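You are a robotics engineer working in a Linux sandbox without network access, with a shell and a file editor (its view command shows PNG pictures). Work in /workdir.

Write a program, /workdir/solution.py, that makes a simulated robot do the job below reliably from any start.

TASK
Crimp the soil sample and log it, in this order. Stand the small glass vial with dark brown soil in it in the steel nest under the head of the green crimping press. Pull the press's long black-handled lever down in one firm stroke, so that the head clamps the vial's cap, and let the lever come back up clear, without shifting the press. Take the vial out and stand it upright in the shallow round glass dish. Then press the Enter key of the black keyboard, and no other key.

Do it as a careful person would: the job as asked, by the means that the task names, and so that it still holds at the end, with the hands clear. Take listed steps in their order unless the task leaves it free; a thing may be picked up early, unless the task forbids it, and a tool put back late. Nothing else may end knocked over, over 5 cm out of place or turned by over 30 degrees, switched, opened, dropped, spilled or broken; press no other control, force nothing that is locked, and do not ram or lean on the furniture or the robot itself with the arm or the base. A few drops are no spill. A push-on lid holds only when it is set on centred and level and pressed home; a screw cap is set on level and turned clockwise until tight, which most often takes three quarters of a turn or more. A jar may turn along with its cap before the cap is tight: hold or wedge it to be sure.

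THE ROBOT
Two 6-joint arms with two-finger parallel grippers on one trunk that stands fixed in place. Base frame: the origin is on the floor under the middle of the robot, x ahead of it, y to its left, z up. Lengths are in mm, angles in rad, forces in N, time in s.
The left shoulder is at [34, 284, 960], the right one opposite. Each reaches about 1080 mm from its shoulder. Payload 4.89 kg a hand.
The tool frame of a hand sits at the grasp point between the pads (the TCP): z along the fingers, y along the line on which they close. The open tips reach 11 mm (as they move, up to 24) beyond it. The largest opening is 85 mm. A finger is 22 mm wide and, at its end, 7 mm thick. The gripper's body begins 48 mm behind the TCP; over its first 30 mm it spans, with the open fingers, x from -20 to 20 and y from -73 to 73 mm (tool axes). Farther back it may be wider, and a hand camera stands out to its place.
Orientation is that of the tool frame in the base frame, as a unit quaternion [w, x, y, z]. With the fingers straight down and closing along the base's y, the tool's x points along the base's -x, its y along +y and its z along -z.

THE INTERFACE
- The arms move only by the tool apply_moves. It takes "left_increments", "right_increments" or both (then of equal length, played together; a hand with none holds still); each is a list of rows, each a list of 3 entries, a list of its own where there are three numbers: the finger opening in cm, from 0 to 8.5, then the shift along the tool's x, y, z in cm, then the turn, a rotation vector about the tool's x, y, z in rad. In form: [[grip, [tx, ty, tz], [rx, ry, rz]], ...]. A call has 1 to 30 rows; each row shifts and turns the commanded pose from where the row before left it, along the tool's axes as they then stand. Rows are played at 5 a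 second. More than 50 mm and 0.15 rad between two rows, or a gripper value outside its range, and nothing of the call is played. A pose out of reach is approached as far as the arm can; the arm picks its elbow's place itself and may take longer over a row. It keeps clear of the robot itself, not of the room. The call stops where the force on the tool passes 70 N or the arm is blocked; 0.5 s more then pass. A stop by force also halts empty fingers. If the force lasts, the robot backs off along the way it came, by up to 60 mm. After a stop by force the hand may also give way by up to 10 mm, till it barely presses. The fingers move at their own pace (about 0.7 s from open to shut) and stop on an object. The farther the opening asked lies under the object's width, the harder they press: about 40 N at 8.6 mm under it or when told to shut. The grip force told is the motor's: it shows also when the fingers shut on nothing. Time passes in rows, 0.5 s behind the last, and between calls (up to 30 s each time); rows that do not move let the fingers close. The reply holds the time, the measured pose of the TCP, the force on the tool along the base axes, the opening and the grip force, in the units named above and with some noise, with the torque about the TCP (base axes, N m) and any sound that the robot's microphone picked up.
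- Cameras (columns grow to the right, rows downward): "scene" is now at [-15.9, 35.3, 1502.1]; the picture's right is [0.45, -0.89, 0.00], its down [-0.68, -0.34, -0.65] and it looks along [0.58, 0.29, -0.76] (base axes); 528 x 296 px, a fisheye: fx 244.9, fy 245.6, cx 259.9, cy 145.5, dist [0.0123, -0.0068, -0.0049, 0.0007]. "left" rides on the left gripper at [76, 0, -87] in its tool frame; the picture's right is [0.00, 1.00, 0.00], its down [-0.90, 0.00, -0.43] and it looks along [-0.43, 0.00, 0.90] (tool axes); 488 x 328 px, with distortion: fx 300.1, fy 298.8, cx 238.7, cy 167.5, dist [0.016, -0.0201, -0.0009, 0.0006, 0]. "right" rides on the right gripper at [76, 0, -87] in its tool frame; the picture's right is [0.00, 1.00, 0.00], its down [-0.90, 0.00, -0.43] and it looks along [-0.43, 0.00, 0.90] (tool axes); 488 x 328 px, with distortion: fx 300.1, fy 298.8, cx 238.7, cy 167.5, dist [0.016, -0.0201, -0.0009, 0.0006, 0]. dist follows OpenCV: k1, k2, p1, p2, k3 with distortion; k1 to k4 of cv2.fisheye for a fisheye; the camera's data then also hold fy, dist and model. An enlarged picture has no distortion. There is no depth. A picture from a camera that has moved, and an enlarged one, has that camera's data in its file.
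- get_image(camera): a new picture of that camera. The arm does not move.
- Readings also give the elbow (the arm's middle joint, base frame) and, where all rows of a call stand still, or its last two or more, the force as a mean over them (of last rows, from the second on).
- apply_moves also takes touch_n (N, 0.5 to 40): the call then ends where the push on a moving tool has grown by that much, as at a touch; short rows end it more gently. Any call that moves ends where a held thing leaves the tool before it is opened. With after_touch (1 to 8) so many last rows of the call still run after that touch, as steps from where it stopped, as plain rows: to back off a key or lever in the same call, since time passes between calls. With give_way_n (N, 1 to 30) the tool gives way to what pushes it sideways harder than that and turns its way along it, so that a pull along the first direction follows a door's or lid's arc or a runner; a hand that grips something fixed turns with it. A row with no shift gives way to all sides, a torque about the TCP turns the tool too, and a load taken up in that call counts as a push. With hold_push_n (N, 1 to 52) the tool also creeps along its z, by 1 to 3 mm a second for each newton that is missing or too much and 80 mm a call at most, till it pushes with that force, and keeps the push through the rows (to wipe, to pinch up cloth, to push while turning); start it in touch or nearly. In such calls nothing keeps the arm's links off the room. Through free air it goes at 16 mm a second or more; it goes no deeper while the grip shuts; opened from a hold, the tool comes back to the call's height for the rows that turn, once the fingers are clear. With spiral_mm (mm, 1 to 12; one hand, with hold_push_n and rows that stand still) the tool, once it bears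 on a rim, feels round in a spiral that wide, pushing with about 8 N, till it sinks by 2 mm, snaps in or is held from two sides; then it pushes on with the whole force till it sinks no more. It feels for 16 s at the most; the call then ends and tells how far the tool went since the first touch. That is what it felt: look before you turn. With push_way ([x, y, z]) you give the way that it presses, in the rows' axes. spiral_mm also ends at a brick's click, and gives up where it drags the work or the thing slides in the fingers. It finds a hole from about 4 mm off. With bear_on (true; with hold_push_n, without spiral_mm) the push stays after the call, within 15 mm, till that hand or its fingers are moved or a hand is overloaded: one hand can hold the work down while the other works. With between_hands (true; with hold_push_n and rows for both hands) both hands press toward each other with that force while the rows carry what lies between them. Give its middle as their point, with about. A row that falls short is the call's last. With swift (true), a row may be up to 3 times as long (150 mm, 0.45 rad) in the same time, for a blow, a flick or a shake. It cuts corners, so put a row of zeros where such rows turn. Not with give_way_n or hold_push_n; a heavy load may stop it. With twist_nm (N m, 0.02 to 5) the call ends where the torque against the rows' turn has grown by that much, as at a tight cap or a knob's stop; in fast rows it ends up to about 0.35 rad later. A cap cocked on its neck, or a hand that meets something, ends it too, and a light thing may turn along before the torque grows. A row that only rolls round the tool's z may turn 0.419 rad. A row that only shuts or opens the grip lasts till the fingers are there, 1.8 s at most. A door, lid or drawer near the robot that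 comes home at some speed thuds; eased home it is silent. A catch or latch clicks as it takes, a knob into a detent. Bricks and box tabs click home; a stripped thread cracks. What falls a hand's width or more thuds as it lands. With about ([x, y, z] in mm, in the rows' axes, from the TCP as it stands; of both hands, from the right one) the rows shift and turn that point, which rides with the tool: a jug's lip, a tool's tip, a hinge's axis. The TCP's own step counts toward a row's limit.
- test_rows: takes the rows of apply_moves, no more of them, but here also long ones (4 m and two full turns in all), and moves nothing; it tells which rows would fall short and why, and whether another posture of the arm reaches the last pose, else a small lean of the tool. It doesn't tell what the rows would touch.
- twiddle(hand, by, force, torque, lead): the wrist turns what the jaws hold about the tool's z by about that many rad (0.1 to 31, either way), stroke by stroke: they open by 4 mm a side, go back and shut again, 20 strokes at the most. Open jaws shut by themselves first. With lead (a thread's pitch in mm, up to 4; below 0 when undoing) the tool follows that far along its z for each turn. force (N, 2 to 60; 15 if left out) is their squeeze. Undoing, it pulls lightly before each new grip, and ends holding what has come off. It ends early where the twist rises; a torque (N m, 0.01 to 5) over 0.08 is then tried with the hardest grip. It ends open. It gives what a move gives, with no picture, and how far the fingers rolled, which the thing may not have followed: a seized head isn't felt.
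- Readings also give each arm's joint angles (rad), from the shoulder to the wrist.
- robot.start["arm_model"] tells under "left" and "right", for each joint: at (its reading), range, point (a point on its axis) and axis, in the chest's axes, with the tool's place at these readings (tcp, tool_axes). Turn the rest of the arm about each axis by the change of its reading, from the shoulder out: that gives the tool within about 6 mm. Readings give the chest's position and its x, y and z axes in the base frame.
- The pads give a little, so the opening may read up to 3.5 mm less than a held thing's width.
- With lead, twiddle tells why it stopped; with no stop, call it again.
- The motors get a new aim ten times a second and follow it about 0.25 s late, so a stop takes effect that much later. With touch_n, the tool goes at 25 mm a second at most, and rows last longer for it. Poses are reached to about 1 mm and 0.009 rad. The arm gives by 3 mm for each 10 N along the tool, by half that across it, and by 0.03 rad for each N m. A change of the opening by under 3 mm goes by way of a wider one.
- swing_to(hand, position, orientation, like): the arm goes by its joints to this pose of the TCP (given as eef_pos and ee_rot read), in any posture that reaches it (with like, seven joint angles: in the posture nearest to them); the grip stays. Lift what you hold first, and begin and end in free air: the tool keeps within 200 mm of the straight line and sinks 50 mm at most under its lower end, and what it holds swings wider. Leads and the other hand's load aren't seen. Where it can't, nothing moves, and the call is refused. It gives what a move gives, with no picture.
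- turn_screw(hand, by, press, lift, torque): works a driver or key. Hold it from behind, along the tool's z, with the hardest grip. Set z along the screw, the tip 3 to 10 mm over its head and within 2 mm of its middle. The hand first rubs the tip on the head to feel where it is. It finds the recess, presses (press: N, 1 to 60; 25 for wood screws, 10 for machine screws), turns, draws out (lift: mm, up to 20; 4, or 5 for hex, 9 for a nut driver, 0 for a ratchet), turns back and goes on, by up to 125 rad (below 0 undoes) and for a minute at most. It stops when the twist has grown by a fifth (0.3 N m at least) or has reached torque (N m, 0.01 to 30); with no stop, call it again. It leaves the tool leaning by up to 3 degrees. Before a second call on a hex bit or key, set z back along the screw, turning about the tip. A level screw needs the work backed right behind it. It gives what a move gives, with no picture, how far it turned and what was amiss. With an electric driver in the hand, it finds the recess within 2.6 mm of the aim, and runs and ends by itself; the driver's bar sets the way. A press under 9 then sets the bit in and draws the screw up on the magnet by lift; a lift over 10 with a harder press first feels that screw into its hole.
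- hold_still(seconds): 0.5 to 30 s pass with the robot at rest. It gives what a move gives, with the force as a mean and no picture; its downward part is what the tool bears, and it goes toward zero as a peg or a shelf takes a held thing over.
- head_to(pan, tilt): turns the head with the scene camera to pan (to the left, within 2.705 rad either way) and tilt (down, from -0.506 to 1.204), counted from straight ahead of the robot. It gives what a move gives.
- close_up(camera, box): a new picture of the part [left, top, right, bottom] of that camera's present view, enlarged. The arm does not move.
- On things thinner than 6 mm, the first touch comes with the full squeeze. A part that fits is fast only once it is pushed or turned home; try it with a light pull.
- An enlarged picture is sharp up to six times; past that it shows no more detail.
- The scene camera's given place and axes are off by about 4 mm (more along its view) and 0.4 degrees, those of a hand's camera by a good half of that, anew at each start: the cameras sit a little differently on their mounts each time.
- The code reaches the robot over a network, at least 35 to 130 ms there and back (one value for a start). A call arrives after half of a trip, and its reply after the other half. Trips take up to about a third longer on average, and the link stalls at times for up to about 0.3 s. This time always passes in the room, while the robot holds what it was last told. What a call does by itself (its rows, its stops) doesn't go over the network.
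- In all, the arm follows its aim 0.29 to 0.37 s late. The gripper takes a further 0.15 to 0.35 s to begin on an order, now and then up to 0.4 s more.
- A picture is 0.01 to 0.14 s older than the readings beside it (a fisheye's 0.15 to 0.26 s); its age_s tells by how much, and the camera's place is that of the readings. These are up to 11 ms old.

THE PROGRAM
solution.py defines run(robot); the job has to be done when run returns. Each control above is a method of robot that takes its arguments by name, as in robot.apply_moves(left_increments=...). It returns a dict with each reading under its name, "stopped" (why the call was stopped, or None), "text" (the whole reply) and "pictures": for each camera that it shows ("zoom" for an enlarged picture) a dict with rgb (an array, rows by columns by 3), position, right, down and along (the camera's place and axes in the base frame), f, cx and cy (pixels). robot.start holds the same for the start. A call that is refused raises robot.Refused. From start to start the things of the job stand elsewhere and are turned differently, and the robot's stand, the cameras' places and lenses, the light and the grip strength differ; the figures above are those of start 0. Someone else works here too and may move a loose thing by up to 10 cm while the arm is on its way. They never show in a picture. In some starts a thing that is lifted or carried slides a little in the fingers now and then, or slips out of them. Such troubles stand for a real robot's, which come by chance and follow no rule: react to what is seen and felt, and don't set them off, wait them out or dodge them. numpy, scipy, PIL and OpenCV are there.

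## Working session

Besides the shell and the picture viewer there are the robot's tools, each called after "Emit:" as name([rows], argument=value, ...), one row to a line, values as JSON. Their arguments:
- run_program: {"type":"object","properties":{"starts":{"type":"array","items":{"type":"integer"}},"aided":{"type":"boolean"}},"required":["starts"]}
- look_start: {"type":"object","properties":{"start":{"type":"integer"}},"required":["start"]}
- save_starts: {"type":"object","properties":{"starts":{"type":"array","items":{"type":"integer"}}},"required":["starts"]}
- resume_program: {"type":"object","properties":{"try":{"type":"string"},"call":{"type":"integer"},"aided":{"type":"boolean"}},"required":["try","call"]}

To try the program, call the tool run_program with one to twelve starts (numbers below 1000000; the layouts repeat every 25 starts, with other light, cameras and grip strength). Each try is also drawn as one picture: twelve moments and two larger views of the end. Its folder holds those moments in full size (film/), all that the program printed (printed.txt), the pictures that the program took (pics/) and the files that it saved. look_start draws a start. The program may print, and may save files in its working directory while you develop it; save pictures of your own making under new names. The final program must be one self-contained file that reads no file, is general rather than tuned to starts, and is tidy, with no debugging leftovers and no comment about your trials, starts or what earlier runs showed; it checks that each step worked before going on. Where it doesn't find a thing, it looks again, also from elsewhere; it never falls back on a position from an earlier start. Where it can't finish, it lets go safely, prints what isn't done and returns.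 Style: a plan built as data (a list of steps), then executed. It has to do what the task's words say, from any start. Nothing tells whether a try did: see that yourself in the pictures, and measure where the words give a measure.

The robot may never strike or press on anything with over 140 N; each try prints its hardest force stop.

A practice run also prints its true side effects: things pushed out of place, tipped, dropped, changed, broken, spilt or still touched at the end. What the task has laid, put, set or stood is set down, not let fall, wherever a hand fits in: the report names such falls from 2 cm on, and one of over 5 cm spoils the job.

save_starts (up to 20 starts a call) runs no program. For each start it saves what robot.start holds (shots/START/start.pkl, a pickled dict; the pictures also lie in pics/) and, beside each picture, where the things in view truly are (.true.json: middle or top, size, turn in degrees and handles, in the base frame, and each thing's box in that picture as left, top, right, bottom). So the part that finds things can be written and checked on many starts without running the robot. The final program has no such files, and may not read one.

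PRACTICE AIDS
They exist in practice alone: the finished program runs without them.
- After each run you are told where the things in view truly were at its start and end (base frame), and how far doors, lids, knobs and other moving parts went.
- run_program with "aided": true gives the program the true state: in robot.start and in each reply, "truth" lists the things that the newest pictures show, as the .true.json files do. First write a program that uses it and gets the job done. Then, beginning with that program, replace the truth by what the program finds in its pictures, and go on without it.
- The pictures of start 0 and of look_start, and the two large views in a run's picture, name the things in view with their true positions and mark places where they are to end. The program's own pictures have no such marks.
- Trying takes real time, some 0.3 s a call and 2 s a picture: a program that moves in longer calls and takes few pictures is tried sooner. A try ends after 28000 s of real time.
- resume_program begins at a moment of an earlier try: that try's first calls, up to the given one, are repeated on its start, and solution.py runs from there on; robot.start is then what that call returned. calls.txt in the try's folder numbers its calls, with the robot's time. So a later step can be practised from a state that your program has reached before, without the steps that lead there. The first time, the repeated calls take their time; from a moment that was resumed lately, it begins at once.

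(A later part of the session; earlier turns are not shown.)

```bash
cd /workdir && cat solution.py | head -420
```

```text
"""Crimp the soil vial in the bench press, stand it in the dish and press Enter.

Lengths are in mm; angles are in rad unless a name or comment says degrees.
Poses are 4 x 4 matrices in the robot's base frame. The "press frame" has its
origin on the mat under the nest, x into the bench, y to the left and z up.
"""
import heapq
import itertools
from contextlib import suppress
from dataclasses import dataclass
from typing import Callable

import cv2
import numpy as np
from scipy.optimize import least_squares, minimize
from scipy.spatial.transform import Rotation

# ---------------------------------------------------------------- the things' shapes

BENCH_HEIGHT, MOUSE_HEIGHT = 707.0, 40.0
VIAL_RADIUS, VIAL_HEIGHT, SEPTUM_RADIUS = 11.5, 77.9, 4.4
DISH_RADIUS, DISH_HEIGHT, DISH_FLOOR = 44.0, 14.0, 4.0

# The press, in the press frame. Boxes are (low corner, high corner).
PRESS_BASE = ((-65, -60, 5), (65, 160, 22))
PRESS_COLUMN = ((-20, 70, 22), (20, 118, 211))
PRESS_ARM = ((-19, -19, 153), (19, 70, 186))
NEST_HALF, NEST_FLOOR, NEST_TOP, NEST_BORE = 22.6, 21.5, 34.0, 12.9
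NEST_BLOCK = ((-NEST_HALF, -NEST_HALF, NEST_FLOOR), (NEST_HALF, NEST_HALF, NEST_TOP))
JAW_RADIUS, JAW_BOTTOM = 16.0, 121.0
LEVER_PIVOT = np.array([28.0, 92.0, 199.0])
LEVER_REST, LEVER_STROKE = np.radians(16.8), np.radians(60.0)
HANDLE_SPAN, HANDLE_RADIUS = (153.0, 236.0), 12.0

# The keyboard, in a frame like the press's with its origin on the mat under the Enter key.
KEYBOARD_BODY = ((-75, -187, 0), (100, 274, 25))
KEY_HEIGHT, KEY_TRAVEL = 25.0, 3.0
KEY_LABELS = {"Enter": (3, 0), "Shift": (-17.6, 4.8), "Ctrl": (-38.2, -8), "Fn": (-38.2, 22.6), "Alt": (-38.4, 46),
              "Back": (44.2, -2.9), "Ins": (44.2, -38.1), "Del": (23.6, -37.9), "End": (23.6, -58.6)}

X, Y, UP = np.eye(3)


class Trouble(Exception):
    """A step did not work; the message says what was seen or felt."""


class Deadlock(Trouble):
    """A step did not work, and must not be tried again."""


# ---------------------------------------------------------------- poses

def unit(v):
    return v / np.linalg.norm(v, axis=-1, keepdims=True)


def turn(axis, angle):
    return Rotation.from_rotvec(np.asarray(axis, float) * angle).as_matrix()


def pose(position, axes=np.eye(3)):
    result = np.eye(4)
    result[:3, :3], result[:3, 3] = axes, position
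    return result


def place(frame, points):
    """Points given in a frame, as seen from outside it."""
    return np.asarray(points, float) @ frame[:3, :3].T + frame[:3, 3]


def local(frame, points):
    """Outside points, as seen from within a frame."""
    return (np.asarray(points, float) - frame[:3, 3]) @ frame[:3, :3]


def shifted(frame, by):
    return pose(frame[:3, 3] + by, frame[:3, :3])


def hand_axes(heading, pitch, roll=0.0):
    """Fingers along heading and pitched down, the camera on top at roll 0 (degrees)."""
    level = np.column_stack([UP, -Y, X])
    return turn(UP, np.radians(heading)) @ turn(Y, np.radians(pitch)) @ level @ turn(UP, np.radians(roll))


def ahead(tool):
    """The level direction in which the fingers point."""
    return unit(tool[:3, 2] * [1, 1, 0])


def between(start, end, shares):
    """Poses at these shares of the straight way from one pose to another."""
    shares = np.asarray(shares, float)[:, None]
    spin = Rotation.from_matrix(start[:3, :3].T @ end[:3, :3]).as_rotvec()
    poses = np.tile(np.eye(4), (len(shares), 1, 1))
    poses[:, :3, :3] = start[:3, :3] @ Rotation.from_rotvec(shares * spin).as_matrix()
    poses[:, :3, 3] = start[:3, 3] + shares * (end[:3, 3] - start[:3, 3])
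    return poses


def gap(start, end):
    """The distance and the angle between two poses."""
    cosine = (np.trace(start[:3, :3].T @ end[:3, :3]) - 1) / 2
    return np.linalg.norm(end[:3, 3] - start[:3, 3]), np.arccos(np.clip(cosine, -1, 1))


def sampled(waypoints, step=15.0, swivel=0.08):
    poses = [waypoints[0][None]]
    for start, end in zip(waypoints, waypoints[1:]):
        distance, angle = gap(start, end)
        count = int(np.ceil(max(distance / step, angle / swivel, 1)))
        poses.append(between(start, end, np.arange(1, count + 1) / count))
    return np.concatenate(poses)


# ---------------------------------------------------------------- the arms' shape and reach

SIDE = {"right": 1.0, "left": -1.0}
OTHER = {"right": "left", "left": "right"}
SHOULDER = {"right": np.array([60.0, -420.0, 960.0]), "left": np.array([60.0, 420.0, 960.0])}
UPPER_ARM, FOREARM, WRIST_LINK, HAND_LENGTH = 425.0, 392.0, 100.0, 242.0
UPPER_OFFSET, FORE_OFFSET, WRIST_OFFSET = 138.0, 7.0, 134.0
JOINT_LOW = np.array([-2.9, -1.6, 0.3, -1.08, -2.85, -2.98])
JOINT_HIGH = np.array([2.9, 1.9, 2.78, 4.7, 2.85, 2.98])
TRUNK = (((-130, -550, 700), (180, 550, 797)), ((-130, -70, 797), (20, 70, 1600)))
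CAMERA_MOUNT = np.array([76.0, 0.0, -87.0])
FINGER_TIP, FINGER_WIDTH, FINGER_THICKNESS = 24.0, 22.0, 7.0
STRIP_SIDES, STRIP_ENDS = (44.5, 49.8), (-26.3, 11.0)      # of the light edge of a wide-open finger


def arm_plane(heading):
    """The level directions along and across the plane in which an arm bends."""
    cos, sin, zero = np.cos(heading), np.sin(heading), np.zeros_like(heading)
    return np.stack([cos, sin, zero], -1), np.stack([-sin, cos, zero], -1)


def dot(a, b):
    return (a * b).sum(-1)


def joints_for(hand, tools, wrist):
    """Joint angles for these tool poses, NaN where out of reach. wrist is +1 or -1 (flipped)."""
    side, x, z = SIDE[hand], tools[:, :3, 0], tools[:, :3, 2]
    centre = tools[:, :3, 3] - HAND_LENGTH * z - SHOULDER[hand]
    with np.errstate(invalid="ignore", divide="ignore"):
        heading = np.arctan2(centre[:, 1], centre[:, 0])
        heading = heading - side * np.arcsin(WRIST_OFFSET / np.hypot(centre[:, 0], centre[:, 1]))
        along, across = arm_plane(heading)
        bend = wrist * np.arccos(side * dot(z, across))
        link = np.cross(z, across) / np.sin(bend)[:, None]
        out, high = dot(centre - WRIST_LINK * link, along), centre[:, 2] - WRIST_LINK * link[:, 2]
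        elbow = np.arccos((out ** 2 + high ** 2 - UPPER_ARM ** 2 - FOREARM ** 2) / (2 * UPPER_ARM * FOREARM))
    lift = np.arctan2(out, high) - np.arctan2(FOREARM * np.sin(elbow), UPPER_ARM + FOREARM * np.cos(elbow))
    tilt = lift + elbow + np.pi / 2 - np.arctan2(dot(link, along), link[:, 2])
    tilt = (tilt + 1.3) % (2 * np.pi) - 1.3
    roll = side * np.arctan2(dot(np.cross(x, link), z), -dot(link, x))
    return np.column_stack([side * heading, lift, elbow, tilt, bend, roll])


def hand_balls(opening):
    """The hand as balls (x, y, z, radius) in the tool frame; the first eight are the finger ends."""
    half = opening / 2
    tip = FINGER_TIP - 13 * (opening / 85) ** 3
    pairs = [(x, half + 4, z, 6) for x in (-5, 5) for z in (tip - 6, tip - 20)]
    pairs += [(0, half + 11, tip - 42, 14), (0, 0.7 * half + 27, -44, 17), (0, 0.2 * half + 45, -65, 20),
              (0, 18, -70, 20), (-39, 10, -91, 14), (-39, 10, -105, 14), (82, 8, -98, 19)]
    balls = [(x, sign * y, z, r) for x, y, z, r in pairs for sign in (-1, 1)]
    return np.array(balls + [(0, 0, z, 41) for z in (-128, -165, -205, -242, -265)], float)


def arm_balls(hand, joints, opening):
    """The tool poses, and the balls (n, count, 4) of the arm's upper part, its wrist and its hand."""
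    side = SIDE[hand]
    heading, lift, elbow, tilt, bend, roll = joints.T
    along, across = arm_plane(side * heading)
    inward = side * across

    def slope(angle):
        return np.sin(angle)[:, None] * along + np.cos(angle)[:, None] * UP

    def rod(start, end, count, radius):
        centres = start[:, None] + np.linspace(0, 1, count)[None, :, None] * (end - start)[:, None]
        return np.concatenate([centres, np.full(centres.shape[:2] + (1,), radius)], -1)

    root = SHOULDER[hand] + 0 * along
    top = root + UPPER_ARM * slope(lift)
    end = top + FOREARM * slope(lift + elbow)
    link = slope(lift + elbow - tilt + np.pi / 2)
    corner = end + WRIST_OFFSET * inward
    z = slope(lift + elbow - tilt + np.pi) * np.sin(bend)[:, None] + inward * np.cos(bend)[:, None]
    x = -link * np.cos(roll)[:, None] - side * np.cross(z, link) * np.sin(roll)[:, None]
    tools = np.tile(np.eye(4), (len(joints), 1, 1))
    tools[:, :3] = np.stack([x, np.cross(z, x), z, corner + WRIST_LINK * link + HAND_LENGTH * z], -1)
    upper = np.concatenate([rod(root - 120 * UP, root, 3, 70),
                            rod(root + UPPER_OFFSET * inward, top + UPPER_OFFSET * inward, 7, 64)], 1)
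    lower = np.concatenate([rod(top + FORE_OFFSET * inward, end + FORE_OFFSET * inward, 8, 48),
                            rod(end - 15 * inward, corner, 4, 43),
                            rod(corner - 22 * link, corner + 40 * link, 2, 42)], 1)
    shape = hand_balls(opening)
    centres = np.einsum("nij,kj->nki", tools[:, :3, :3], shape[:, :3]) + tools[:, None, :3, 3]
    fist = np.concatenate([centres, np.tile(shape[None, :, 3:], (len(joints), 1, 1))], -1)
    return tools, upper, lower, fist


def ball_gap(some, others):
    apart = np.linalg.norm(some[:, :, None, :3] - others[:, None, :, :3], axis=-1)
    return (apart - some[:, :, None, 3] - others[:, None, :, 3]).min()


def box_gap(centres, radii, boxes):
    low, high = np.array(boxes, float).transpose(1, 0, 2)
    outside = np.maximum(np.maximum(low - centres[:, None], centres[:, None] - high), 0)
    return (np.linalg.norm(outside, axis=-1) - radii[:, None]).min()


def post_gap(centres, radii, posts):
    """The least distance of balls from upright cylinders (x, y, radius, bottom, top)."""
    posts = np.array(posts, float)
    sideways = np.linalg.norm(centres[:, None, :2] - posts[:, :2], axis=-1) - posts[:, 2]
    upward = np.maximum(posts[:, 3] - centres[:, 2:], centres[:, 2:] - posts[:, 4])
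    return (np.hypot(np.maximum(sideways, 0), np.maximum(upward, 0)) - radii[:, None]).min()


# ---------------------------------------------------------------- what is known of the bench

def lever_axes(angle):
    """Axes in the press frame with x along the lever and z along its hinge."""
    return turn(X, LEVER_REST + angle) @ hand_axes(0, 0)


def lever_point(radius, angle=0.0):
    return LEVER_PIVOT + np.multiply.outer(radius, lever_axes(angle)[:, 0])


def lever_angle(point):
    """How far the lever has been pulled when it passes through a point of the press frame."""
    _, y, z = point - LEVER_PIVOT
    return np.arctan2(-y, z) - LEVER_REST


def upright(foot, tool):
    """The pose of a standing vial, with its x where the fingers point."""
    return pose(foot, np.column_stack([ahead(tool), np.cross(UP, ahead(tool)), UP]))


@dataclass
class Bench:
    """The working bay. frame is the press frame; keyboard is a pose; vial and dish are foot points."""
    frame: np.ndarray
    front: float
    right: float
    keyboard: np.ndarray = None
    vial: np.ndarray = None
    dish: np.ndarray = None
    clutter: tuple = ()

    def axes(self, heading, pitch, roll=0.0):
        return self.frame[:3, :3] @ hand_axes(heading, pitch, roll)

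    def boxes(self):
        """The bench, the instruments that flank the bay, the screen behind it, the keyboard and the press."""
        left = PRESS_BASE[1][1] + 35
        keys = ((PRESS_BASE[1][0] + 25, self.right, 0), (280, left, KEY_HEIGHT))
        if self.keyboard is not None:
            outline = local(self.frame, place(self.keyboard, corners(KEYBOARD_BODY)))
            keys = (outline.min(0), outline.max(0))
        far = 3000
        return [((self.front - 12, -far, -far), (far, far, 0)),
                ((self.front + 23, -far, 0), (far, self.right, 380)),
                ((self.front + 5, -far, 0), (far, self.right - 300, 500)),
                ((self.front, left, 0), (far, far, 520)),
                ((self.front + 90, left + 30, 0), (far, far, 1000)),
                ((keys[1][0] + 15, -far, 0), (far, far, 460)),
                keys, PRESS_BASE, PRESS_COLUMN, PRESS_ARM, NEST_BLOCK]

    def posts(self, touching=()):
        """The round things, but for those that the hand is meant to touch."""
        posts = [(0, 0, JAW_RADIUS, JAW_BOTTOM, PRESS_ARM[0][2])]
        if "lever" not in touching:
            posts += [(x, y, 14, z - 12, z + 12) for x, y, z in lever_point(np.arange(10, HANDLE_SPAN[1], 22))]
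        things = [(point, radius, height) for point, radius, height in self.clutter]
        if self.dish is not None and "dish" not in touching:
            things.append((self.dish, DISH_RADIUS, DISH_HEIGHT))
        if self.vial is not None and "vial" not in touching:
            things.append((self.vial, VIAL_RADIUS, VIAL_HEIGHT))
        for point, radius, height in things:
            x, y, z = local(self.frame, point)
            posts.append((x, y, radius, z, z + height))
        return posts


# ---------------------------------------------------------------- planning

def rest_pose(hand, wrist):
    """A pose high up and close to the robot, clear of the bench and of the other arm."""
    side = SIDE[hand]
    if wrist > 0:
        return pose([330, -330 * side, 1230], hand_axes(15 * side, 90, 180))
    return pose([420, -200 * side, 1080], hand_axes(20 * side, 25))


class Planner:
    """Judges poses and finds routes for one arm while the other stands still. held is the vial's pose in the hand."""

    def __init__(self, hand, bench, other_joints, held=None):
        self.hand, self.bench, self.held = hand, bench, held
        self.other = np.concatenate(arm_balls(OTHER[hand], other_joints[None], 85)[1:], 1)

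    def clearance(self, joints, opening, touching=()):
        """The least room left along a run of joint angles; big links are given more than the hand."""
        if not np.all((joints > JOINT_LOW) & (joints < JOINT_HIGH)):
            return -np.inf
        tools, upper, lower, fist = arm_balls(self.hand, joints, opening)
        moving = np.concatenate([lower, fist], 1)
        whole = np.concatenate([upper[:, 3:], moving], 1)
        flat = moving.reshape(-1, 4)
        own = min(ball_gap(fist, upper) - 10, ball_gap(lower[:, 7:], upper) - 10, ball_gap(fist[:, :-4], lower),
                  ball_gap(whole, self.other) - 25, box_gap(flat[:, :3], flat[:, 3], TRUNK) - 10)
        links = np.concatenate([upper, lower], 1) + [0, 0, 0, 12]
        balls = np.concatenate([links, fist[:, 8:] if "key" in touching else fist], 1).reshape(-1, 4)
        if self.held is not None:
            heights = np.linspace(VIAL_RADIUS, VIAL_HEIGHT - VIAL_RADIUS, 4)
            load = [[*place(vial, z * UP), VIAL_RADIUS] for vial in tools @ self.held for z in heights]
            balls, touching = np.vstack([balls, load]), [*touching, "vial"]
        centres = local(self.bench.frame, balls[:, :3])
        return min(own, box_gap(centres, balls[:, 3], self.bench.boxes()),
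                   post_gap(centres, balls[:, 3], self.bench.posts(touching)))

    def glide_clearance(self, waypoints, wrist, opening, touching=()):
        joints = joints_for(self.hand, sampled(waypoints), wrist)
        jumps = np.abs(np.diff(joints, axis=0))
        if not np.all(jumps < 0.3) or np.abs(joints[:, 4]).min() < 0.3:
            return -np.inf
        return self.clearance(joints, opening, touching)

    def route(self, start, end, opening):
        """A free chain of (pose, wrist) stops that keeps a held vial upright, or None."""
        frame = self.bench.frame[:3, :3]
        rests = [(rest_pose(self.hand, wrist), wrist) for wrist in (1, -1) if self.held is None]
        for shifts, swivels in ((grid((0, -70, -160), [0], (0, 100, 240)), [0]),
                                (grid((-40, -160), (-150, 0, 150), (60, 240)), (-0.6, 0, 0.6))):
            stops = [start, end] + rests
            for (tool, wrist), shift, swivel in itertools.product((start, end), shifts, swivels):
                if shift.any():
                    stops.append((pose(tool[:3, 3] + frame @ shift, turn(UP, swivel) @ tool[:3, :3]), wrist))
            chain = self.shortest_chain(stops, opening)
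            if chain:
                return chain
        return None

    def shortest_chain(self, stops, opening, margin=12.0):
        """Leads from the first stop to the second; the wrist may be flipped only between the next two."""
        room = [self.glide_clearance([tool], wrist, opening) for tool, wrist in stops]
        queue, done = [(0.0, (0,))], set()
        while queue:
            length, chain = heapq.heappop(queue)
            here = chain[-1]
            if here in done:
                continue
            if len(chain) > 1:
                (a, was), (b, wrist) = stops[chain[-2]], stops[here]
                needed = min(margin, room[chain[-2]] - 1, room[here] - 1)
                if was == wrist and self.glide_clearance([a, b], wrist, opening) < needed:
                    continue
            if here == 1:
                return [stops[i] for i in chain]
            done.add(here)
            for i, (tool, wrist) in enumerate(stops):
                joined = wrist == stops[here][1] or {here, i} == {2, 3}
                if joined and i not in done and room[i] > (0 if i == 1 else margin):
                    distance, angle = gap(stops[here][0], tool)
                    heapq.heappush(queue, (length + distance + 150 * angle + 30, chain + (i,)))
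        return None


# ---------------------------------------------------------------- moving

class Arms:
    """The robot's two arms with their latest readings."""

    def __init__(self, robot):
        self.robot, self.reading = robot, robot.start
        self.opening = {hand: 85.0 for hand in SIDE}
        self.aim = {hand: self.tool(hand) for hand in SIDE}

    def tool(self, hand):
        w, x, y, z = self.reading[f"{hand}_ee_rot"]
        return pose(self.reading[f"{hand}_eef_pos"], Rotation.from_quat([x, y, z, w]).as_matrix())

    def joints(self, hand):
        return np.delete(self.reading[f"{hand}_joint angles"], 2)

    def wrist(self, hand):
        return 1 if self.joints(hand)[4] > 0 else -1

    def force(self, hand):
        return np.array(self.reading[f"{hand}_force"], float)

    def grips(self, hand, width):
        """Whether the fingers are squeezing something of about this width."""
        return abs(self.reading[f"{hand}_finger_gap"] - width + 1) < 4 and self.opening[hand] < width - 5

    def play(self, hand, poses, **options):
        """Plays one row for each pose. Returns why the robot stopped, or None."""
        rows, before = [], self.aim[hand]
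        for after in poses:
            step = np.linalg.inv(before) @ after
            rows.append([self.opening[hand] / 10, (step[:3, 3] / 10).tolist(),
                         Rotation.from_matrix(step[:3, :3]).as_rotvec().tolist()])
            before = after
        self.reading = self.robot.apply_moves(**{f"{hand}_increments": rows}, **options)
        self.aim[hand] = self.tool(hand) if self.reading["stopped"] else before
        return self.reading["stopped"]

    def glide(self, hand, waypoints, step=40.0, swivel=0.12):
        """Follows straight lines through the waypoints, easing in and out of each."""
        poses, start = [], self.aim[hand]
        for end in waypoints:
```

```bash
cd /workdir && sed -n 420,900p solution.py
```

```text
        for end in waypoints:
            distance, angle = gap(start, end)
            full = max(distance / step, angle / swivel)
            count = int(np.ceil(full + min(full, 2.0) + 0.01))
            rank = np.arange(count)
            pace = np.minimum(np.minimum(rank + 1, count - rank) / 3, 1)
            poses.extend(between(start, end, np.cumsum(pace) / pace.sum()))
            start = end
        for first in range(0, len(poses), 30):
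            stopped = self.play(hand, poses[first:first + 30])
            if stopped:
                raise Trouble(f"the {hand} hand was stopped on its way: {stopped}")

    def settle(self, hand, goal, within=0.7):
        """Trims away what a move has left over."""
        for _ in range(2):
            distance, angle = gap(self.tool(hand), goal)
            if distance < within and angle < 0.006:
                return
            self.glide(hand, [goal @ np.linalg.inv(self.tool(hand)) @ self.aim[hand]])

    def swing(self, hand, goal, wrist):
        """Flips the wrist on the way to a pose; where the robot finds no way, it tries from a little higher."""
        x, y, z, w = Rotation.from_matrix(goal[:3, :3]).as_quat().tolist()
        like = np.insert(joints_for(hand, goal[None], wrist)[0], 2, 0.0).tolist()
        for _ in range(3):
            try:
                self.reading = self.robot.swing_to(hand=hand, position=goal[:3, 3].tolist(),
                                                   orientation=[w, x, y, z], like=like)
                self.aim[hand] = self.tool(hand) if self.reading["stopped"] else goal
                break
            except self.robot.Refused:
                self.glide(hand, [shifted(self.aim[hand], 20 * UP)])
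        if self.reading["stopped"] or self.wrist(hand) != wrist:
            raise Trouble(f"the {hand} arm did not get into its new posture")

    def follow(self, hand, stops):
        """Goes along a planned route."""
        for wrist, group in itertools.groupby(stops[1:], key=lambda stop: stop[1]):
            poses = [tool for tool, _ in group]
            if wrist != self.wrist(hand):
                self.swing(hand, poses.pop(0), wrist)
            if poses:
                self.glide(hand, poses)

    def fingers(self, hand, opening):
        self.opening[hand] = opening
        if abs(self.reading[f"{hand}_finger_gap"] - opening) > 2:
            self.play(hand, [self.aim[hand]] * 2)

    def feel(self, hand, way, newtons, step=3.0):
        """Moves along way till the tool touches something. Returns whether it did."""
        start, count = self.aim[hand], int(np.ceil(np.linalg.norm(way) / step))
        poses = between(start, shifted(start, way), np.arange(1, count + 1) / count)
        return self.play(hand, poses, touch_n=newtons) is not None


# ---------------------------------------------------------------- pictures

class View:
    """A picture with its camera; gains correct its colours, and mend its place (in the camera's own axes)."""

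    def __init__(self, picture, gains=1.0, mend=np.eye(4)):
        self.rgb = (np.asarray(picture["rgb"]) * gains).astype(np.float32)
        axes = np.column_stack([picture[name] for name in ("right", "down", "along")])
        self.frame = pose(picture["position"], axes) @ mend
        self.focal = np.array([picture["f"], picture.get("fy", picture["f"])])
        self.centre = np.array([picture["cx"], picture["cy"]])
        self.model, self.dist = picture.get("model"), picture.get("dist")
        self.size = np.array(self.rgb.shape[1::-1])

    def pixels(self, points):
        inside = local(self.frame, points)
        flat = inside[..., :2] / np.maximum(inside[..., 2:], 1.0)
        radius = np.maximum(np.linalg.norm(flat, axis=-1, keepdims=True), 1e-9)
        if self.model == "fisheye":
            angle = np.arctan(radius)
            flat = flat / radius * angle * np.polyval([*self.dist[::-1], 1], angle ** 2)
        elif self.model:
            flat = flat * np.polyval([self.dist[4], self.dist[1], self.dist[0], 1], np.minimum(radius, 1.2) ** 2)
        return self.centre + self.focal * flat

    def on_level(self, pixel, height):
        """Where the ray through a pixel meets a level plane (the slight distortion left aside)."""
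        flat = (np.asarray(pixel, float) - self.centre) / self.focal
        if self.model == "fisheye":
            angle = max(np.linalg.norm(flat), 1e-9)
            flat = flat / angle * np.tan(min(angle, 1.5))
        ray = self.frame[:3, :3] @ [*flat, 1.0]
        return self.frame[:3, 3] + ray * (height - self.frame[2, 3]) / min(ray[2], -1e-3)

    def scale(self, point):
        """Pixels to the mm at a point."""
        return self.focal[0] / max(local(self.frame, point)[2], 1.0)

    def sample(self, image, points):
        """The image's values at points in space; NaN outside the picture."""
        return values_at(image, self.pixels(points))

    def from_above(self, image, frame, xs, ys, height):
        """The image laid out on a level plane of a frame, with a row for each x."""
        values = self.sample(image, place(frame, grid(xs, ys, [height])))
        return np.nan_to_num(values).reshape(len(xs), len(ys), *image.shape[2:])

    def soft(self, sigma):
        return cv2.GaussianBlur(self.rgb, (0, 0), sigma)


def values_at(image, pixels):
    flat = pixels.reshape(-1, 2).astype(np.float32)
    flat = np.concatenate([flat, np.zeros((-len(flat) % 512, 2), np.float32)]).reshape(-1, 512, 2)
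    values = cv2.remap(image, flat, None, cv2.INTER_LINEAR, borderMode=cv2.BORDER_CONSTANT, borderValue=[np.nan] * 4)
    return values.reshape((-1,) + image.shape[2:])[:pixels.size // 2].reshape(pixels.shape[:-1] + image.shape[2:])


def ramp(values, low, high):
    return np.clip((values - low) / (high - low), 0, 1).astype(np.float32)


def brightness(rgb):
    return np.log(rgb.mean(-1) + 12)


def greenness(rgb):
    red, green, blue = np.moveaxis(rgb, -1, 0)
    return ramp((green - red) / (green + 12), 0.09, 0.19) * ramp((green - blue) / (green + 12), -0.15, -0.05)


def blueness(rgb):
    red, green, blue = np.moveaxis(rgb, -1, 0)
    return ramp((blue - red) / (blue + 12), 0.25, 0.42) * ramp((blue - green) / (blue + 12), 0.08, 0.18)


def white_balance(rgb):
    """The gains that make the commonest of these colours grey."""
    colours = rgb[(rgb.min(-1) > 5) & (rgb.max(-1) < 245)]
    casts, cast = np.log(colours / colours[:, 1:2]), np.zeros(3)
    for width in (0.4, 0.25, 0.15, 0.1) if len(casts) else ():
        cast = np.average(casts, 0, np.exp(-dot(casts - cast, casts - cast) / 2 / width ** 2))
    return np.exp(-cast)


def blobs(mask):
    """(area, centre, mask) of each patch, the largest first."""
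    count, labels, stats, centres = cv2.connectedComponentsWithStats(mask.astype(np.uint8))
    order = 1 + np.argsort(-stats[1:, cv2.CC_STAT_AREA])
    return [(stats[i, cv2.CC_STAT_AREA], centres[i], labels == i) for i in order[:12] if i < count]


def corners(box):
    return np.array(list(itertools.product(*zip(*box))), float)


def level_frame(x, y, z, yaw):
    return pose([x, y, z], turn(UP, yaw))


def simplex(cost, start, steps, tolerance=0.02):
    """Minimises cost from start; steps give the size of each parameter."""
    start, steps = np.asarray(start, float), np.asarray(steps, float)
    first = np.vstack([np.zeros(len(start)), np.eye(len(start))])
    options = {"initial_simplex": first, "xatol": tolerance, "fatol": np.inf, "maxfev": 150 * len(start)}
    found = minimize(lambda u: cost(start + u * steps), first[0], method="Nelder-Mead", options=options)
    return start + found.x * steps, found.fun


# ---------------------------------------------------------------- fitting shapes to edges

FIXED = 1e-6                        # the spread of what is not to be fitted


def line(*points, step=1.5):
    """A chain of straight lines as short pieces (count, 2, 3)."""
    chain = np.concatenate([np.linspace(a, b, int(np.linalg.norm(np.subtract(a, b)) / step) + 2)[:-1]
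                            for a, b in zip(points, points[1:])] + [points[-1:]])
    return np.stack([chain[:-1], chain[1:]], 1)


def arc(radius, height, start=0.0, end=2 * np.pi, count=48):
    angles = np.linspace(start, end, count + 1)
    chain = np.column_stack([radius * np.cos(angles), radius * np.sin(angles), np.full(count + 1, height)])
    return np.stack([chain[:-1], chain[1:]], 1)


def crossings(view, pieces):
    """The pieces' middles in the picture, and the directions to their left."""
    start, end = view.pixels(pieces[..., 0, :]), view.pixels(pieces[..., 1, :])
    return (start + end) / 2, unit((end - start)[..., ::-1] * [1, -1])


def grid(xs, ys, zs=(0.0,)):
    return np.stack(np.meshgrid(xs, ys, zs, indexing="ij"), -1).reshape(-1, 3)


def search(frame, edges, reach, step, heights=(0.0,), yaws=(0.0,)):
    """Shifts and turns a frame to where its edges (see align) lie on the most contrast."""
    steps = np.arange(-reach, reach + 0.1, step)
    shifts = grid(steps, steps, heights)
    score = np.zeros((len(yaws), len(shifts)))
    for (row, yaw), (view, image, pieces) in itertools.product(enumerate(yaws), edges):
        middles, normals = crossings(view, place(frame, pieces @ turn(UP, yaw).T + shifts[:, None, None]))
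        across = normals * max(step * view.scale(place(frame, pieces.mean((0, 1)))), 1)
        rise = values_at(image, middles + across) - values_at(image, middles - across)
        score[row] += np.nan_to_num(np.clip(rise, -0.4, 0.4)).sum(1)
    row, column = np.unravel_index(np.argmax(score), score.shape)
    return frame @ pose(shifts[column], turn(UP, yaws[row]))


def edges_near(view, image, pieces, reach):
    """For each piece its normal in the picture, the steepest rise across it within reach, and how clear that is."""
    middles, normals = crossings(view, pieces)
    span = np.ceil(reach * view.scale(pieces.mean((0, 1)))) + 1
    offsets = np.arange(-span - 1, span + 1.1, 0.5)
    spots = middles[:, None] + offsets[:, None] * normals[:, None]
    profile = values_at(image, spots)
    rise = np.nan_to_num(profile[:, 4:] - profile[:, :-4])
    rows, best = np.arange(len(pieces)), 1 + np.argmax(rise[:, 1:-1], 1)
    before, peak, after = (rise[rows, best + k] for k in (-1, 0, 1))
    fine = np.clip((before - after) / np.minimum(before + after - 2 * peak, -1e-6) / 4, -0.5, 0.5)
    return normals, spots[rows, best + 2] + fine[:, None] * normals, ramp(peak, 0.02, 0.1)


def align(frame, spread, edges, reaches):
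    """Shifts and turns a frame till its edges lie on those seen. Returns it and the share of them that was seen.

    spread is how far the frame may be off along and about its own axes. Each of edges is
    (view, image, pieces), with the pieces given in the frame and the image higher on their left.
    reaches are how far to search in each round, in mm.
    """
    def moved(change):
        change = change * spread
        return frame @ pose(change[:3], Rotation.from_rotvec(change[3:]).as_matrix())

    def misses(change, found):
        now, apart = moved(change), []
        for (view, _, pieces), (normals, spots, _) in zip(edges, found):
            middles = place(now, pieces.mean(1))
            apart.append(dot(normals, view.pixels(middles) - spots) / view.scale(middles.mean(0)))
        return np.concatenate(apart)

    change = np.zeros(6)
    for reach in reaches:
        found = [edges_near(view, image, place(moved(change), pieces), reach) for view, image, pieces in edges]
        clear = np.concatenate([marks[2] for marks in found])
        change = least_squares(lambda u: np.append(clear * np.arctan(misses(u, found) * 3 / reach), u / 2),
                               change, x_scale="jac", max_nfev=12).x
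    return moved(change), np.mean(clear * (np.abs(misses(change, found)) < reaches[-1] / 2))


# ---------------------------------------------------------------- finding the press

def press_outline(view, frame):
    mask = np.zeros(view.rgb.shape[:2], np.uint8)
    for box, value in ((PRESS_BASE, 1), (NEST_BLOCK, 0), (PRESS_COLUMN, 1), (PRESS_ARM, 1)):
        points = place(frame, corners(box))
        if local(view.frame, points)[:, 2].min() > 30:
            hull = cv2.convexHull(np.round(view.pixels(points) * 16).astype(np.int32))
            cv2.fillConvexPoly(mask, hull, value, shift=4)
    return mask


def find_press(views):
    """The press frame whose outline best covers the green beside the blue mat, or None."""
    greens = [greenness(view.soft(0.7)) for view in views]
    blues = [blueness(view.soft(0.7)) for view in views]

    def covers(guess):
        frame = level_frame(guess[0], guess[1], BENCH_HEIGHT, guess[2])
        for view, green in zip(views, greens):
            mask = press_outline(view, frame)
            yield cv2.mean(green, mask)[0], cv2.countNonZero(mask) / view.scale(frame[:3, 3]) ** 2

    def cost(guess):
        return -sum((share - 0.4) * area for share, area in covers(guess))

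    guesses = []
    for view, green, blue in zip(views, greens, blues):
        mats = [mask for _, _, mask in blobs(blue > 0.9)[:3]]
        beside = cv2.dilate(np.any(mats + [blue > 1], 0).astype(np.uint8), np.ones((9, 9))) > 0
        for area, centre, mask in blobs(green > 0.5):
            spot = view.on_level(centre, BENCH_HEIGHT + 55)
            if np.hypot(*spot[:2]) < 1300 and area > 4000 * view.scale(spot) ** 2 and beside[mask].any():
                for yaw in np.arctan2(spot[1], spot[0]) + np.radians(np.arange(-90, 91, 15)):
                    guesses.append([*(spot - turn(UP, yaw) @ (55 * Y))[:2], yaw])
    fits = [simplex(cost, guess, [25, 25, 0.15], 0.04) for guess in sorted(guesses, key=cost)[:6]]
    mat = np.array([(x, y, 0) for x in (-40, 0, 40) for y in range(-300, -79, 20)])
    for guess, _ in sorted(fits, key=lambda fit: fit[1]):
        frame = level_frame(guess[0], guess[1], BENCH_HEIGHT, guess[2])
        on_mat = any(np.nansum(view.sample(blue, place(frame, mat))) > 8 for view, blue in zip(views, blues))
        if on_mat and any(share > 0.65 and area > 20000 for share, area in covers(guess)):
            return frame
    return None


# ---------------------------------------------------------------- finding and measuring the other things

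def disc(radius):
    return cv2.getStructuringElement(cv2.MORPH_ELLIPSE, (2 * radius + 1, 2 * radius + 1))


def measure_camera(views, tool):
    """The correction of a hand camera's place that puts the wide-open fingers' light strips where they are, or None."""
    (inner, outer), (near, far), top = STRIP_SIDES, STRIP_ENDS, FINGER_WIDTH / 2
    left = np.concatenate([line((far - 8, outer, top), (near + 1, outer, top)),
                           line((near, outer - 1, top), (near, inner + 1, top), step=0.5),
                           line((near + 1, inner, top), (far - 4, inner, top))])
    camera, fingers = views[0].frame, tool @ pose([0, 0, 0], hand_axes(0, 0).T)
    about = pose(camera[:3, 3], fingers[:3, :3])
    edges = [(view, brightness(view.soft(1.0)), local(about, place(fingers, strip)))
             for view, strip in zip(views, (left, left[:, ::-1] * [1, -1, 1]))]
    guess = search(about, edges, 9, 1.0, heights=range(-6, 7, 2))
    seen, share = align(guess, [3, 3, 3, 0.004, 0.004, 0.004], edges, (1.5, 0.8, 0.4))
    return np.linalg.inv(camera) @ about @ np.linalg.inv(seen) @ camera if share > 0.7 else None


def measure_nest(view, frame):
    """The press frame by the steel block's top and bore, or None."""
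    square = [(x * NEST_HALF, y * NEST_HALF, NEST_TOP) for x, y in ((1, 1), (-1, 1), (-1, -1), (1, -1), (1, 1))]
    outline = np.concatenate([line(*square, step=2.5), arc(NEST_BORE, NEST_TOP)[:, ::-1]])
    edges = [(view, np.log(view.soft(1.0)[..., 0] + 12), outline)]
    frame, share = align(search(frame, edges, 15, 1.5), [5, 5, FIXED, FIXED, FIXED, 0.05], edges, (3.0, 1.5, 0.8))
    return frame if share > 0.5 else None


def mat_edges(view, frame):
    """The x of the mat's front edge and the y of its right edge in the press frame, or None."""
    xs, ys = np.arange(-200.0, 100, 2), np.arange(-600.0, 0, 2)
    blue = cv2.morphologyEx(view.from_above(blueness(view.soft(0.7)), frame, xs, ys, 0), cv2.MORPH_OPEN, disc(2))
    patches = blobs(cv2.morphologyEx(blue, cv2.MORPH_CLOSE, disc(14)) > 0.9)
    if not patches or patches[0][0] < 3000:
        return None
    rows, columns = np.nonzero(patches[0][2])
    front = np.percentile(xs[rows], 1)
    return front, np.percentile(ys[columns[xs[rows] < front + 20]], 1)


def find_keyboard(view, frame):
    """The keyboard's frame by its front and right edges against the mat, or None."""
    (front, right, _), (back, _, _) = KEYBOARD_BODY
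    outline = [line((front, right + 200, 3), (front, right + 10, 3), step=8),
               line((front + 10, right, 12), (back - 30, right, 12), step=8)]
    edges = [(view, -blueness(view.soft(0.7)), np.concatenate(outline))]
    guess = search(frame @ pose([150, -100, 0]), edges, 160, 8, yaws=np.radians(np.arange(-24, 25, 4)))
    keyboard, share = align(guess, [10, 10, FIXED, FIXED, FIXED, 0.1], edges, (12.0, 6.0, 4.0))
    return keyboard if share > 0.6 else None


def measure_keyboard(view, keyboard):
    """The keyboard's frame by the white words on the Enter key and the keys around it, or None."""
    rgb, size = view.soft(0.5), view.scale(place(keyboard, KEY_HEIGHT * UP))
    writing = ramp(cv2.morphologyEx(brightness(rgb), cv2.MORPH_TOPHAT, disc(int(2.5 * size) + 1)), 0.2, 0.5)
    writing = cv2.GaussianBlur(writing, (0, 0), 1.5 * size)
    words = np.array([(x, y, KEY_HEIGHT) for x, y in KEY_LABELS.values()])[:, None] + grid([0], [-3.5, 0, 3.5])

    def ink(guesses):
        frames = [keyboard @ level_frame(x, y, 0, yaw) for x, y, yaw in guesses]
        return np.nan_to_num(view.sample(writing, np.array([place(frame, words) for frame in frames]))).mean(-1)

    guesses = grid(np.arange(-14, 15.0, 1.5), np.arange(-14, 15.0, 2), np.radians([-3, 0, 3]))
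    best = guesses[np.argmax(np.sqrt(ink(guesses)).mean(-1))]
    (x, y, yaw), _ = simplex(lambda guess: -ink([guess]).mean(), best, [1, 1, 0.01])
    return keyboard @ level_frame(x, y, 0, yaw) if np.sum(ink([(x, y, yaw)]) > 0.14) >= len(words) - 1 else None


def find_clutter(view, bench):
    """Dark things on the free part of the mat, as (foot, radius, height)."""
    xs, ys = np.arange(bench.front, 160, 2.0), np.arange(bench.right, PRESS_BASE[0][1], 2.0)
    rgb = view.from_above(view.soft(0.7), bench.frame, xs, ys, 15)
    spots = place(bench.frame, grid(xs, ys)).reshape(len(xs), len(ys), 3)
    (low, high), on_keyboard = np.array(KEYBOARD_BODY)[:, :2], local(bench.keyboard, spots)[..., :2]
    keys = np.all((on_keyboard > low - 10) & (on_keyboard < high + 10), -1)
    dish = np.linalg.norm(spots - bench.dish, axis=-1) < DISH_RADIUS
    dark = ((blueness(rgb) < 0.9) & ~keys & ~dish).astype(np.uint8)
    depth, posts = 2 * cv2.distanceTransform(np.pad(dark, 1), cv2.DIST_L2, 5)[1:-1, 1:-1], []
    while depth.max() > 19:
        cell = np.unravel_index(np.argmax(depth), depth.shape)
        posts.append((spots[cell], depth[cell], MOUSE_HEIGHT))
        depth[np.linalg.norm(spots - spots[cell], axis=-1) < 0.6 * depth[cell]] = 0
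    return posts


def find_dish(view, frame, xs, ys):
    """The middle of the dish, sought in these ranges of a frame by its thin dark rim on the blue mat, or None."""
    border, count = 50, 72
    xs, ys = (np.arange(low - border, high + border) for low, high in (xs, ys))
    rgb = view.from_above(view.soft(0.5), frame, xs, ys, DISH_HEIGHT)
    level = np.log(np.maximum(rgb @ [-1, 1, 1], 0) + 24)
    mat = cv2.morphologyEx(blueness(rgb), cv2.MORPH_CLOSE, disc(3))

    def at(image, offset):
        row, column = np.round(offset).astype(int)
        return image[border + row:row - border, border + column:column - border]

    score = 0
    for outward in arc(1, 0, count=count)[:, 0, :2]:
        rim = np.round((DISH_RADIUS - 0.7) * outward)
        dip = np.minimum(at(level, rim + 3 * outward), at(level, rim - 3 * outward)) - at(level, rim)
        score += ramp(dip, 0.02, 0.08) * at(mat, rim) / count
    row, column = np.unravel_index(np.argmax(score), score.shape)
    return place(frame, [xs[border + row], ys[border + column], 0]) if score.max() > 0.28 else None


def find_cap(view, tops):
    """The one of these points that has a blue spot within an evenly pale ring, or None."""
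    rgb = view.soft(max(0.8 * view.scale(tops.mean(0)), 0.5))
    marks = np.dstack([np.log(rgb[..., 0] + 12), np.log((rgb[..., 0] + 12) / (rgb[..., 2] + 12))])
    ring = np.nan_to_num(view.sample(marks, tops[:, None] + arc(7.3, 0, count=12)[:, 0]), nan=-9)
    spot = np.nan_to_num(view.sample(marks, tops[:, None] + arc(1.8, 0, count=4)[:, 0]), nan=9)
    score = (ring.min(1) - spot.max(1)).min(-1) - ring[..., 0].std(1)
    return tops[np.argmax(score)] if score.max() > 0.2 else None


def measure_cap(view, vial, spread):
    """The vial's pose by the outline of the blue septum in its cap, or None."""
    rgb = view.soft(1.0)
    edges = [(view, (rgb[..., 2] - rgb[..., 0]) / (rgb[..., 2] + 12), arc(SEPTUM_RADIUS, 0) * [0.984, 1, 1])]
    cap, share = align(vial @ pose(VIAL_HEIGHT * UP), spread, edges, (2.0, 1.0, 0.5))
    return cap @ pose(-VIAL_HEIGHT * UP) if share > 0.6 else None


# ---------------------------------------------------------------- looking

def seen(finding, name):
    if finding is None:
        raise Trouble(f"{name} was not seen")
    return finding


class Eyes:
    """Takes pictures and tells from them where things are."""

    def __init__(self, robot, arms):
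        self.robot, self.arms = robot, arms
        self.whole = {camera: View(picture) for camera, picture in robot.start["pictures"].items()}
        self.mount = {hand: np.linalg.inv(arms.tool(hand)) @ self.whole[hand].frame for hand in SIDE}
        self.gains, self.mend = {"scene": white_balance(self.whole["scene"].soft(1.5))}, {}
        fingers = grid([FINGER_WIDTH / 2], [*range(-50, -37), *range(38, 51)], range(-24, 6))
        for hand in SIDE:
            view = self.whole[hand]
            self.gains[hand] = white_balance(view.sample(view.soft(1.5), place(arms.tool(hand), fingers)))

    def look(self, camera):
        picture = self.robot.get_image(camera=camera)["pictures"][camera]
        return View(picture, self.gains[camera], self.mend.get(camera, np.eye(4)))

    def zoom(self, hand, points, margin=0.0):
        """A hand camera's picture, enlarged on the part that holds these points and a level margin round them."""
        whole, mend = self.whole[hand], self.mend.get(hand, np.eye(4))
        whole.frame = self.arms.tool(hand) @ self.mount[hand] @ mend
        pixels = whole.pixels(points[:, None] + arc(margin, 0, count=8)[:, 0]).reshape(-1, 2)
        low, high = (np.clip(end, 0, whole.size - 1) for end in (pixels.min(0), pixels.max(0)))
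        span = (whole.size - 1) * np.clip(((high - low) / whole.size).max(), 0.2, 1)
        corner = np.clip((low + high - span) / 2, 0, whole.size - 1 - span)
        box = [int(value) for value in (*corner, *(corner + span))]
        return View(self.robot.close_up(camera=hand, box=box)["pictures"]["zoom"], self.gains[hand], mend)

    def calibrate(self, hand):
        """Puts a hand camera's place right by the look of that hand's wide-open fingers."""
        tool = self.arms.tool(hand)
        views = [self.zoom(hand, place(tool, corners(((5, side * 40, -28), (11, side * 55, 13))))) for side in (-1, 1)]
        self.mend[hand] = seen(measure_camera(views, tool), f"the {hand} hand's fingers")

    def press_from_afar(self):
        """The press frame, roughly: from all the cameras as they are, else from the head turned this way and that."""
        frame = find_press([self.look(camera) for camera in self.whole])
        for tilt, pan in itertools.product((0.8, 0.5), (0.0, 0.8, -0.8, 1.6, -1.6)):
            if frame is None:
                self.arms.reading = self.robot.head_to(pan=pan, tilt=tilt)
                frame = find_press([self.look("scene")])
        return seen(frame, "the press")

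    def bench(self, hand):
        """All that stands in the bay; the vial only if its cap shows over the mat, the dish or the press's base."""
        view = self.look(hand)
        frame = self.nest(hand, seen(find_press([view]), "the press"))
        front, right = seen(mat_edges(view, frame), "the mat")
        bench = Bench(frame, front, right, seen(find_keyboard(view, frame), "the keyboard"))
        back, left = 110, PRESS_BASE[0][1]
        mat = self.zoom(hand, place(frame, corners(((front, right, 0), (back, left, VIAL_HEIGHT)))), 10)
        bench.dish = seen(find_dish(mat, frame, (front + 25, back), (right + 25, left - 35)), "the dish")
        bench.clutter = find_clutter(view, bench)
```

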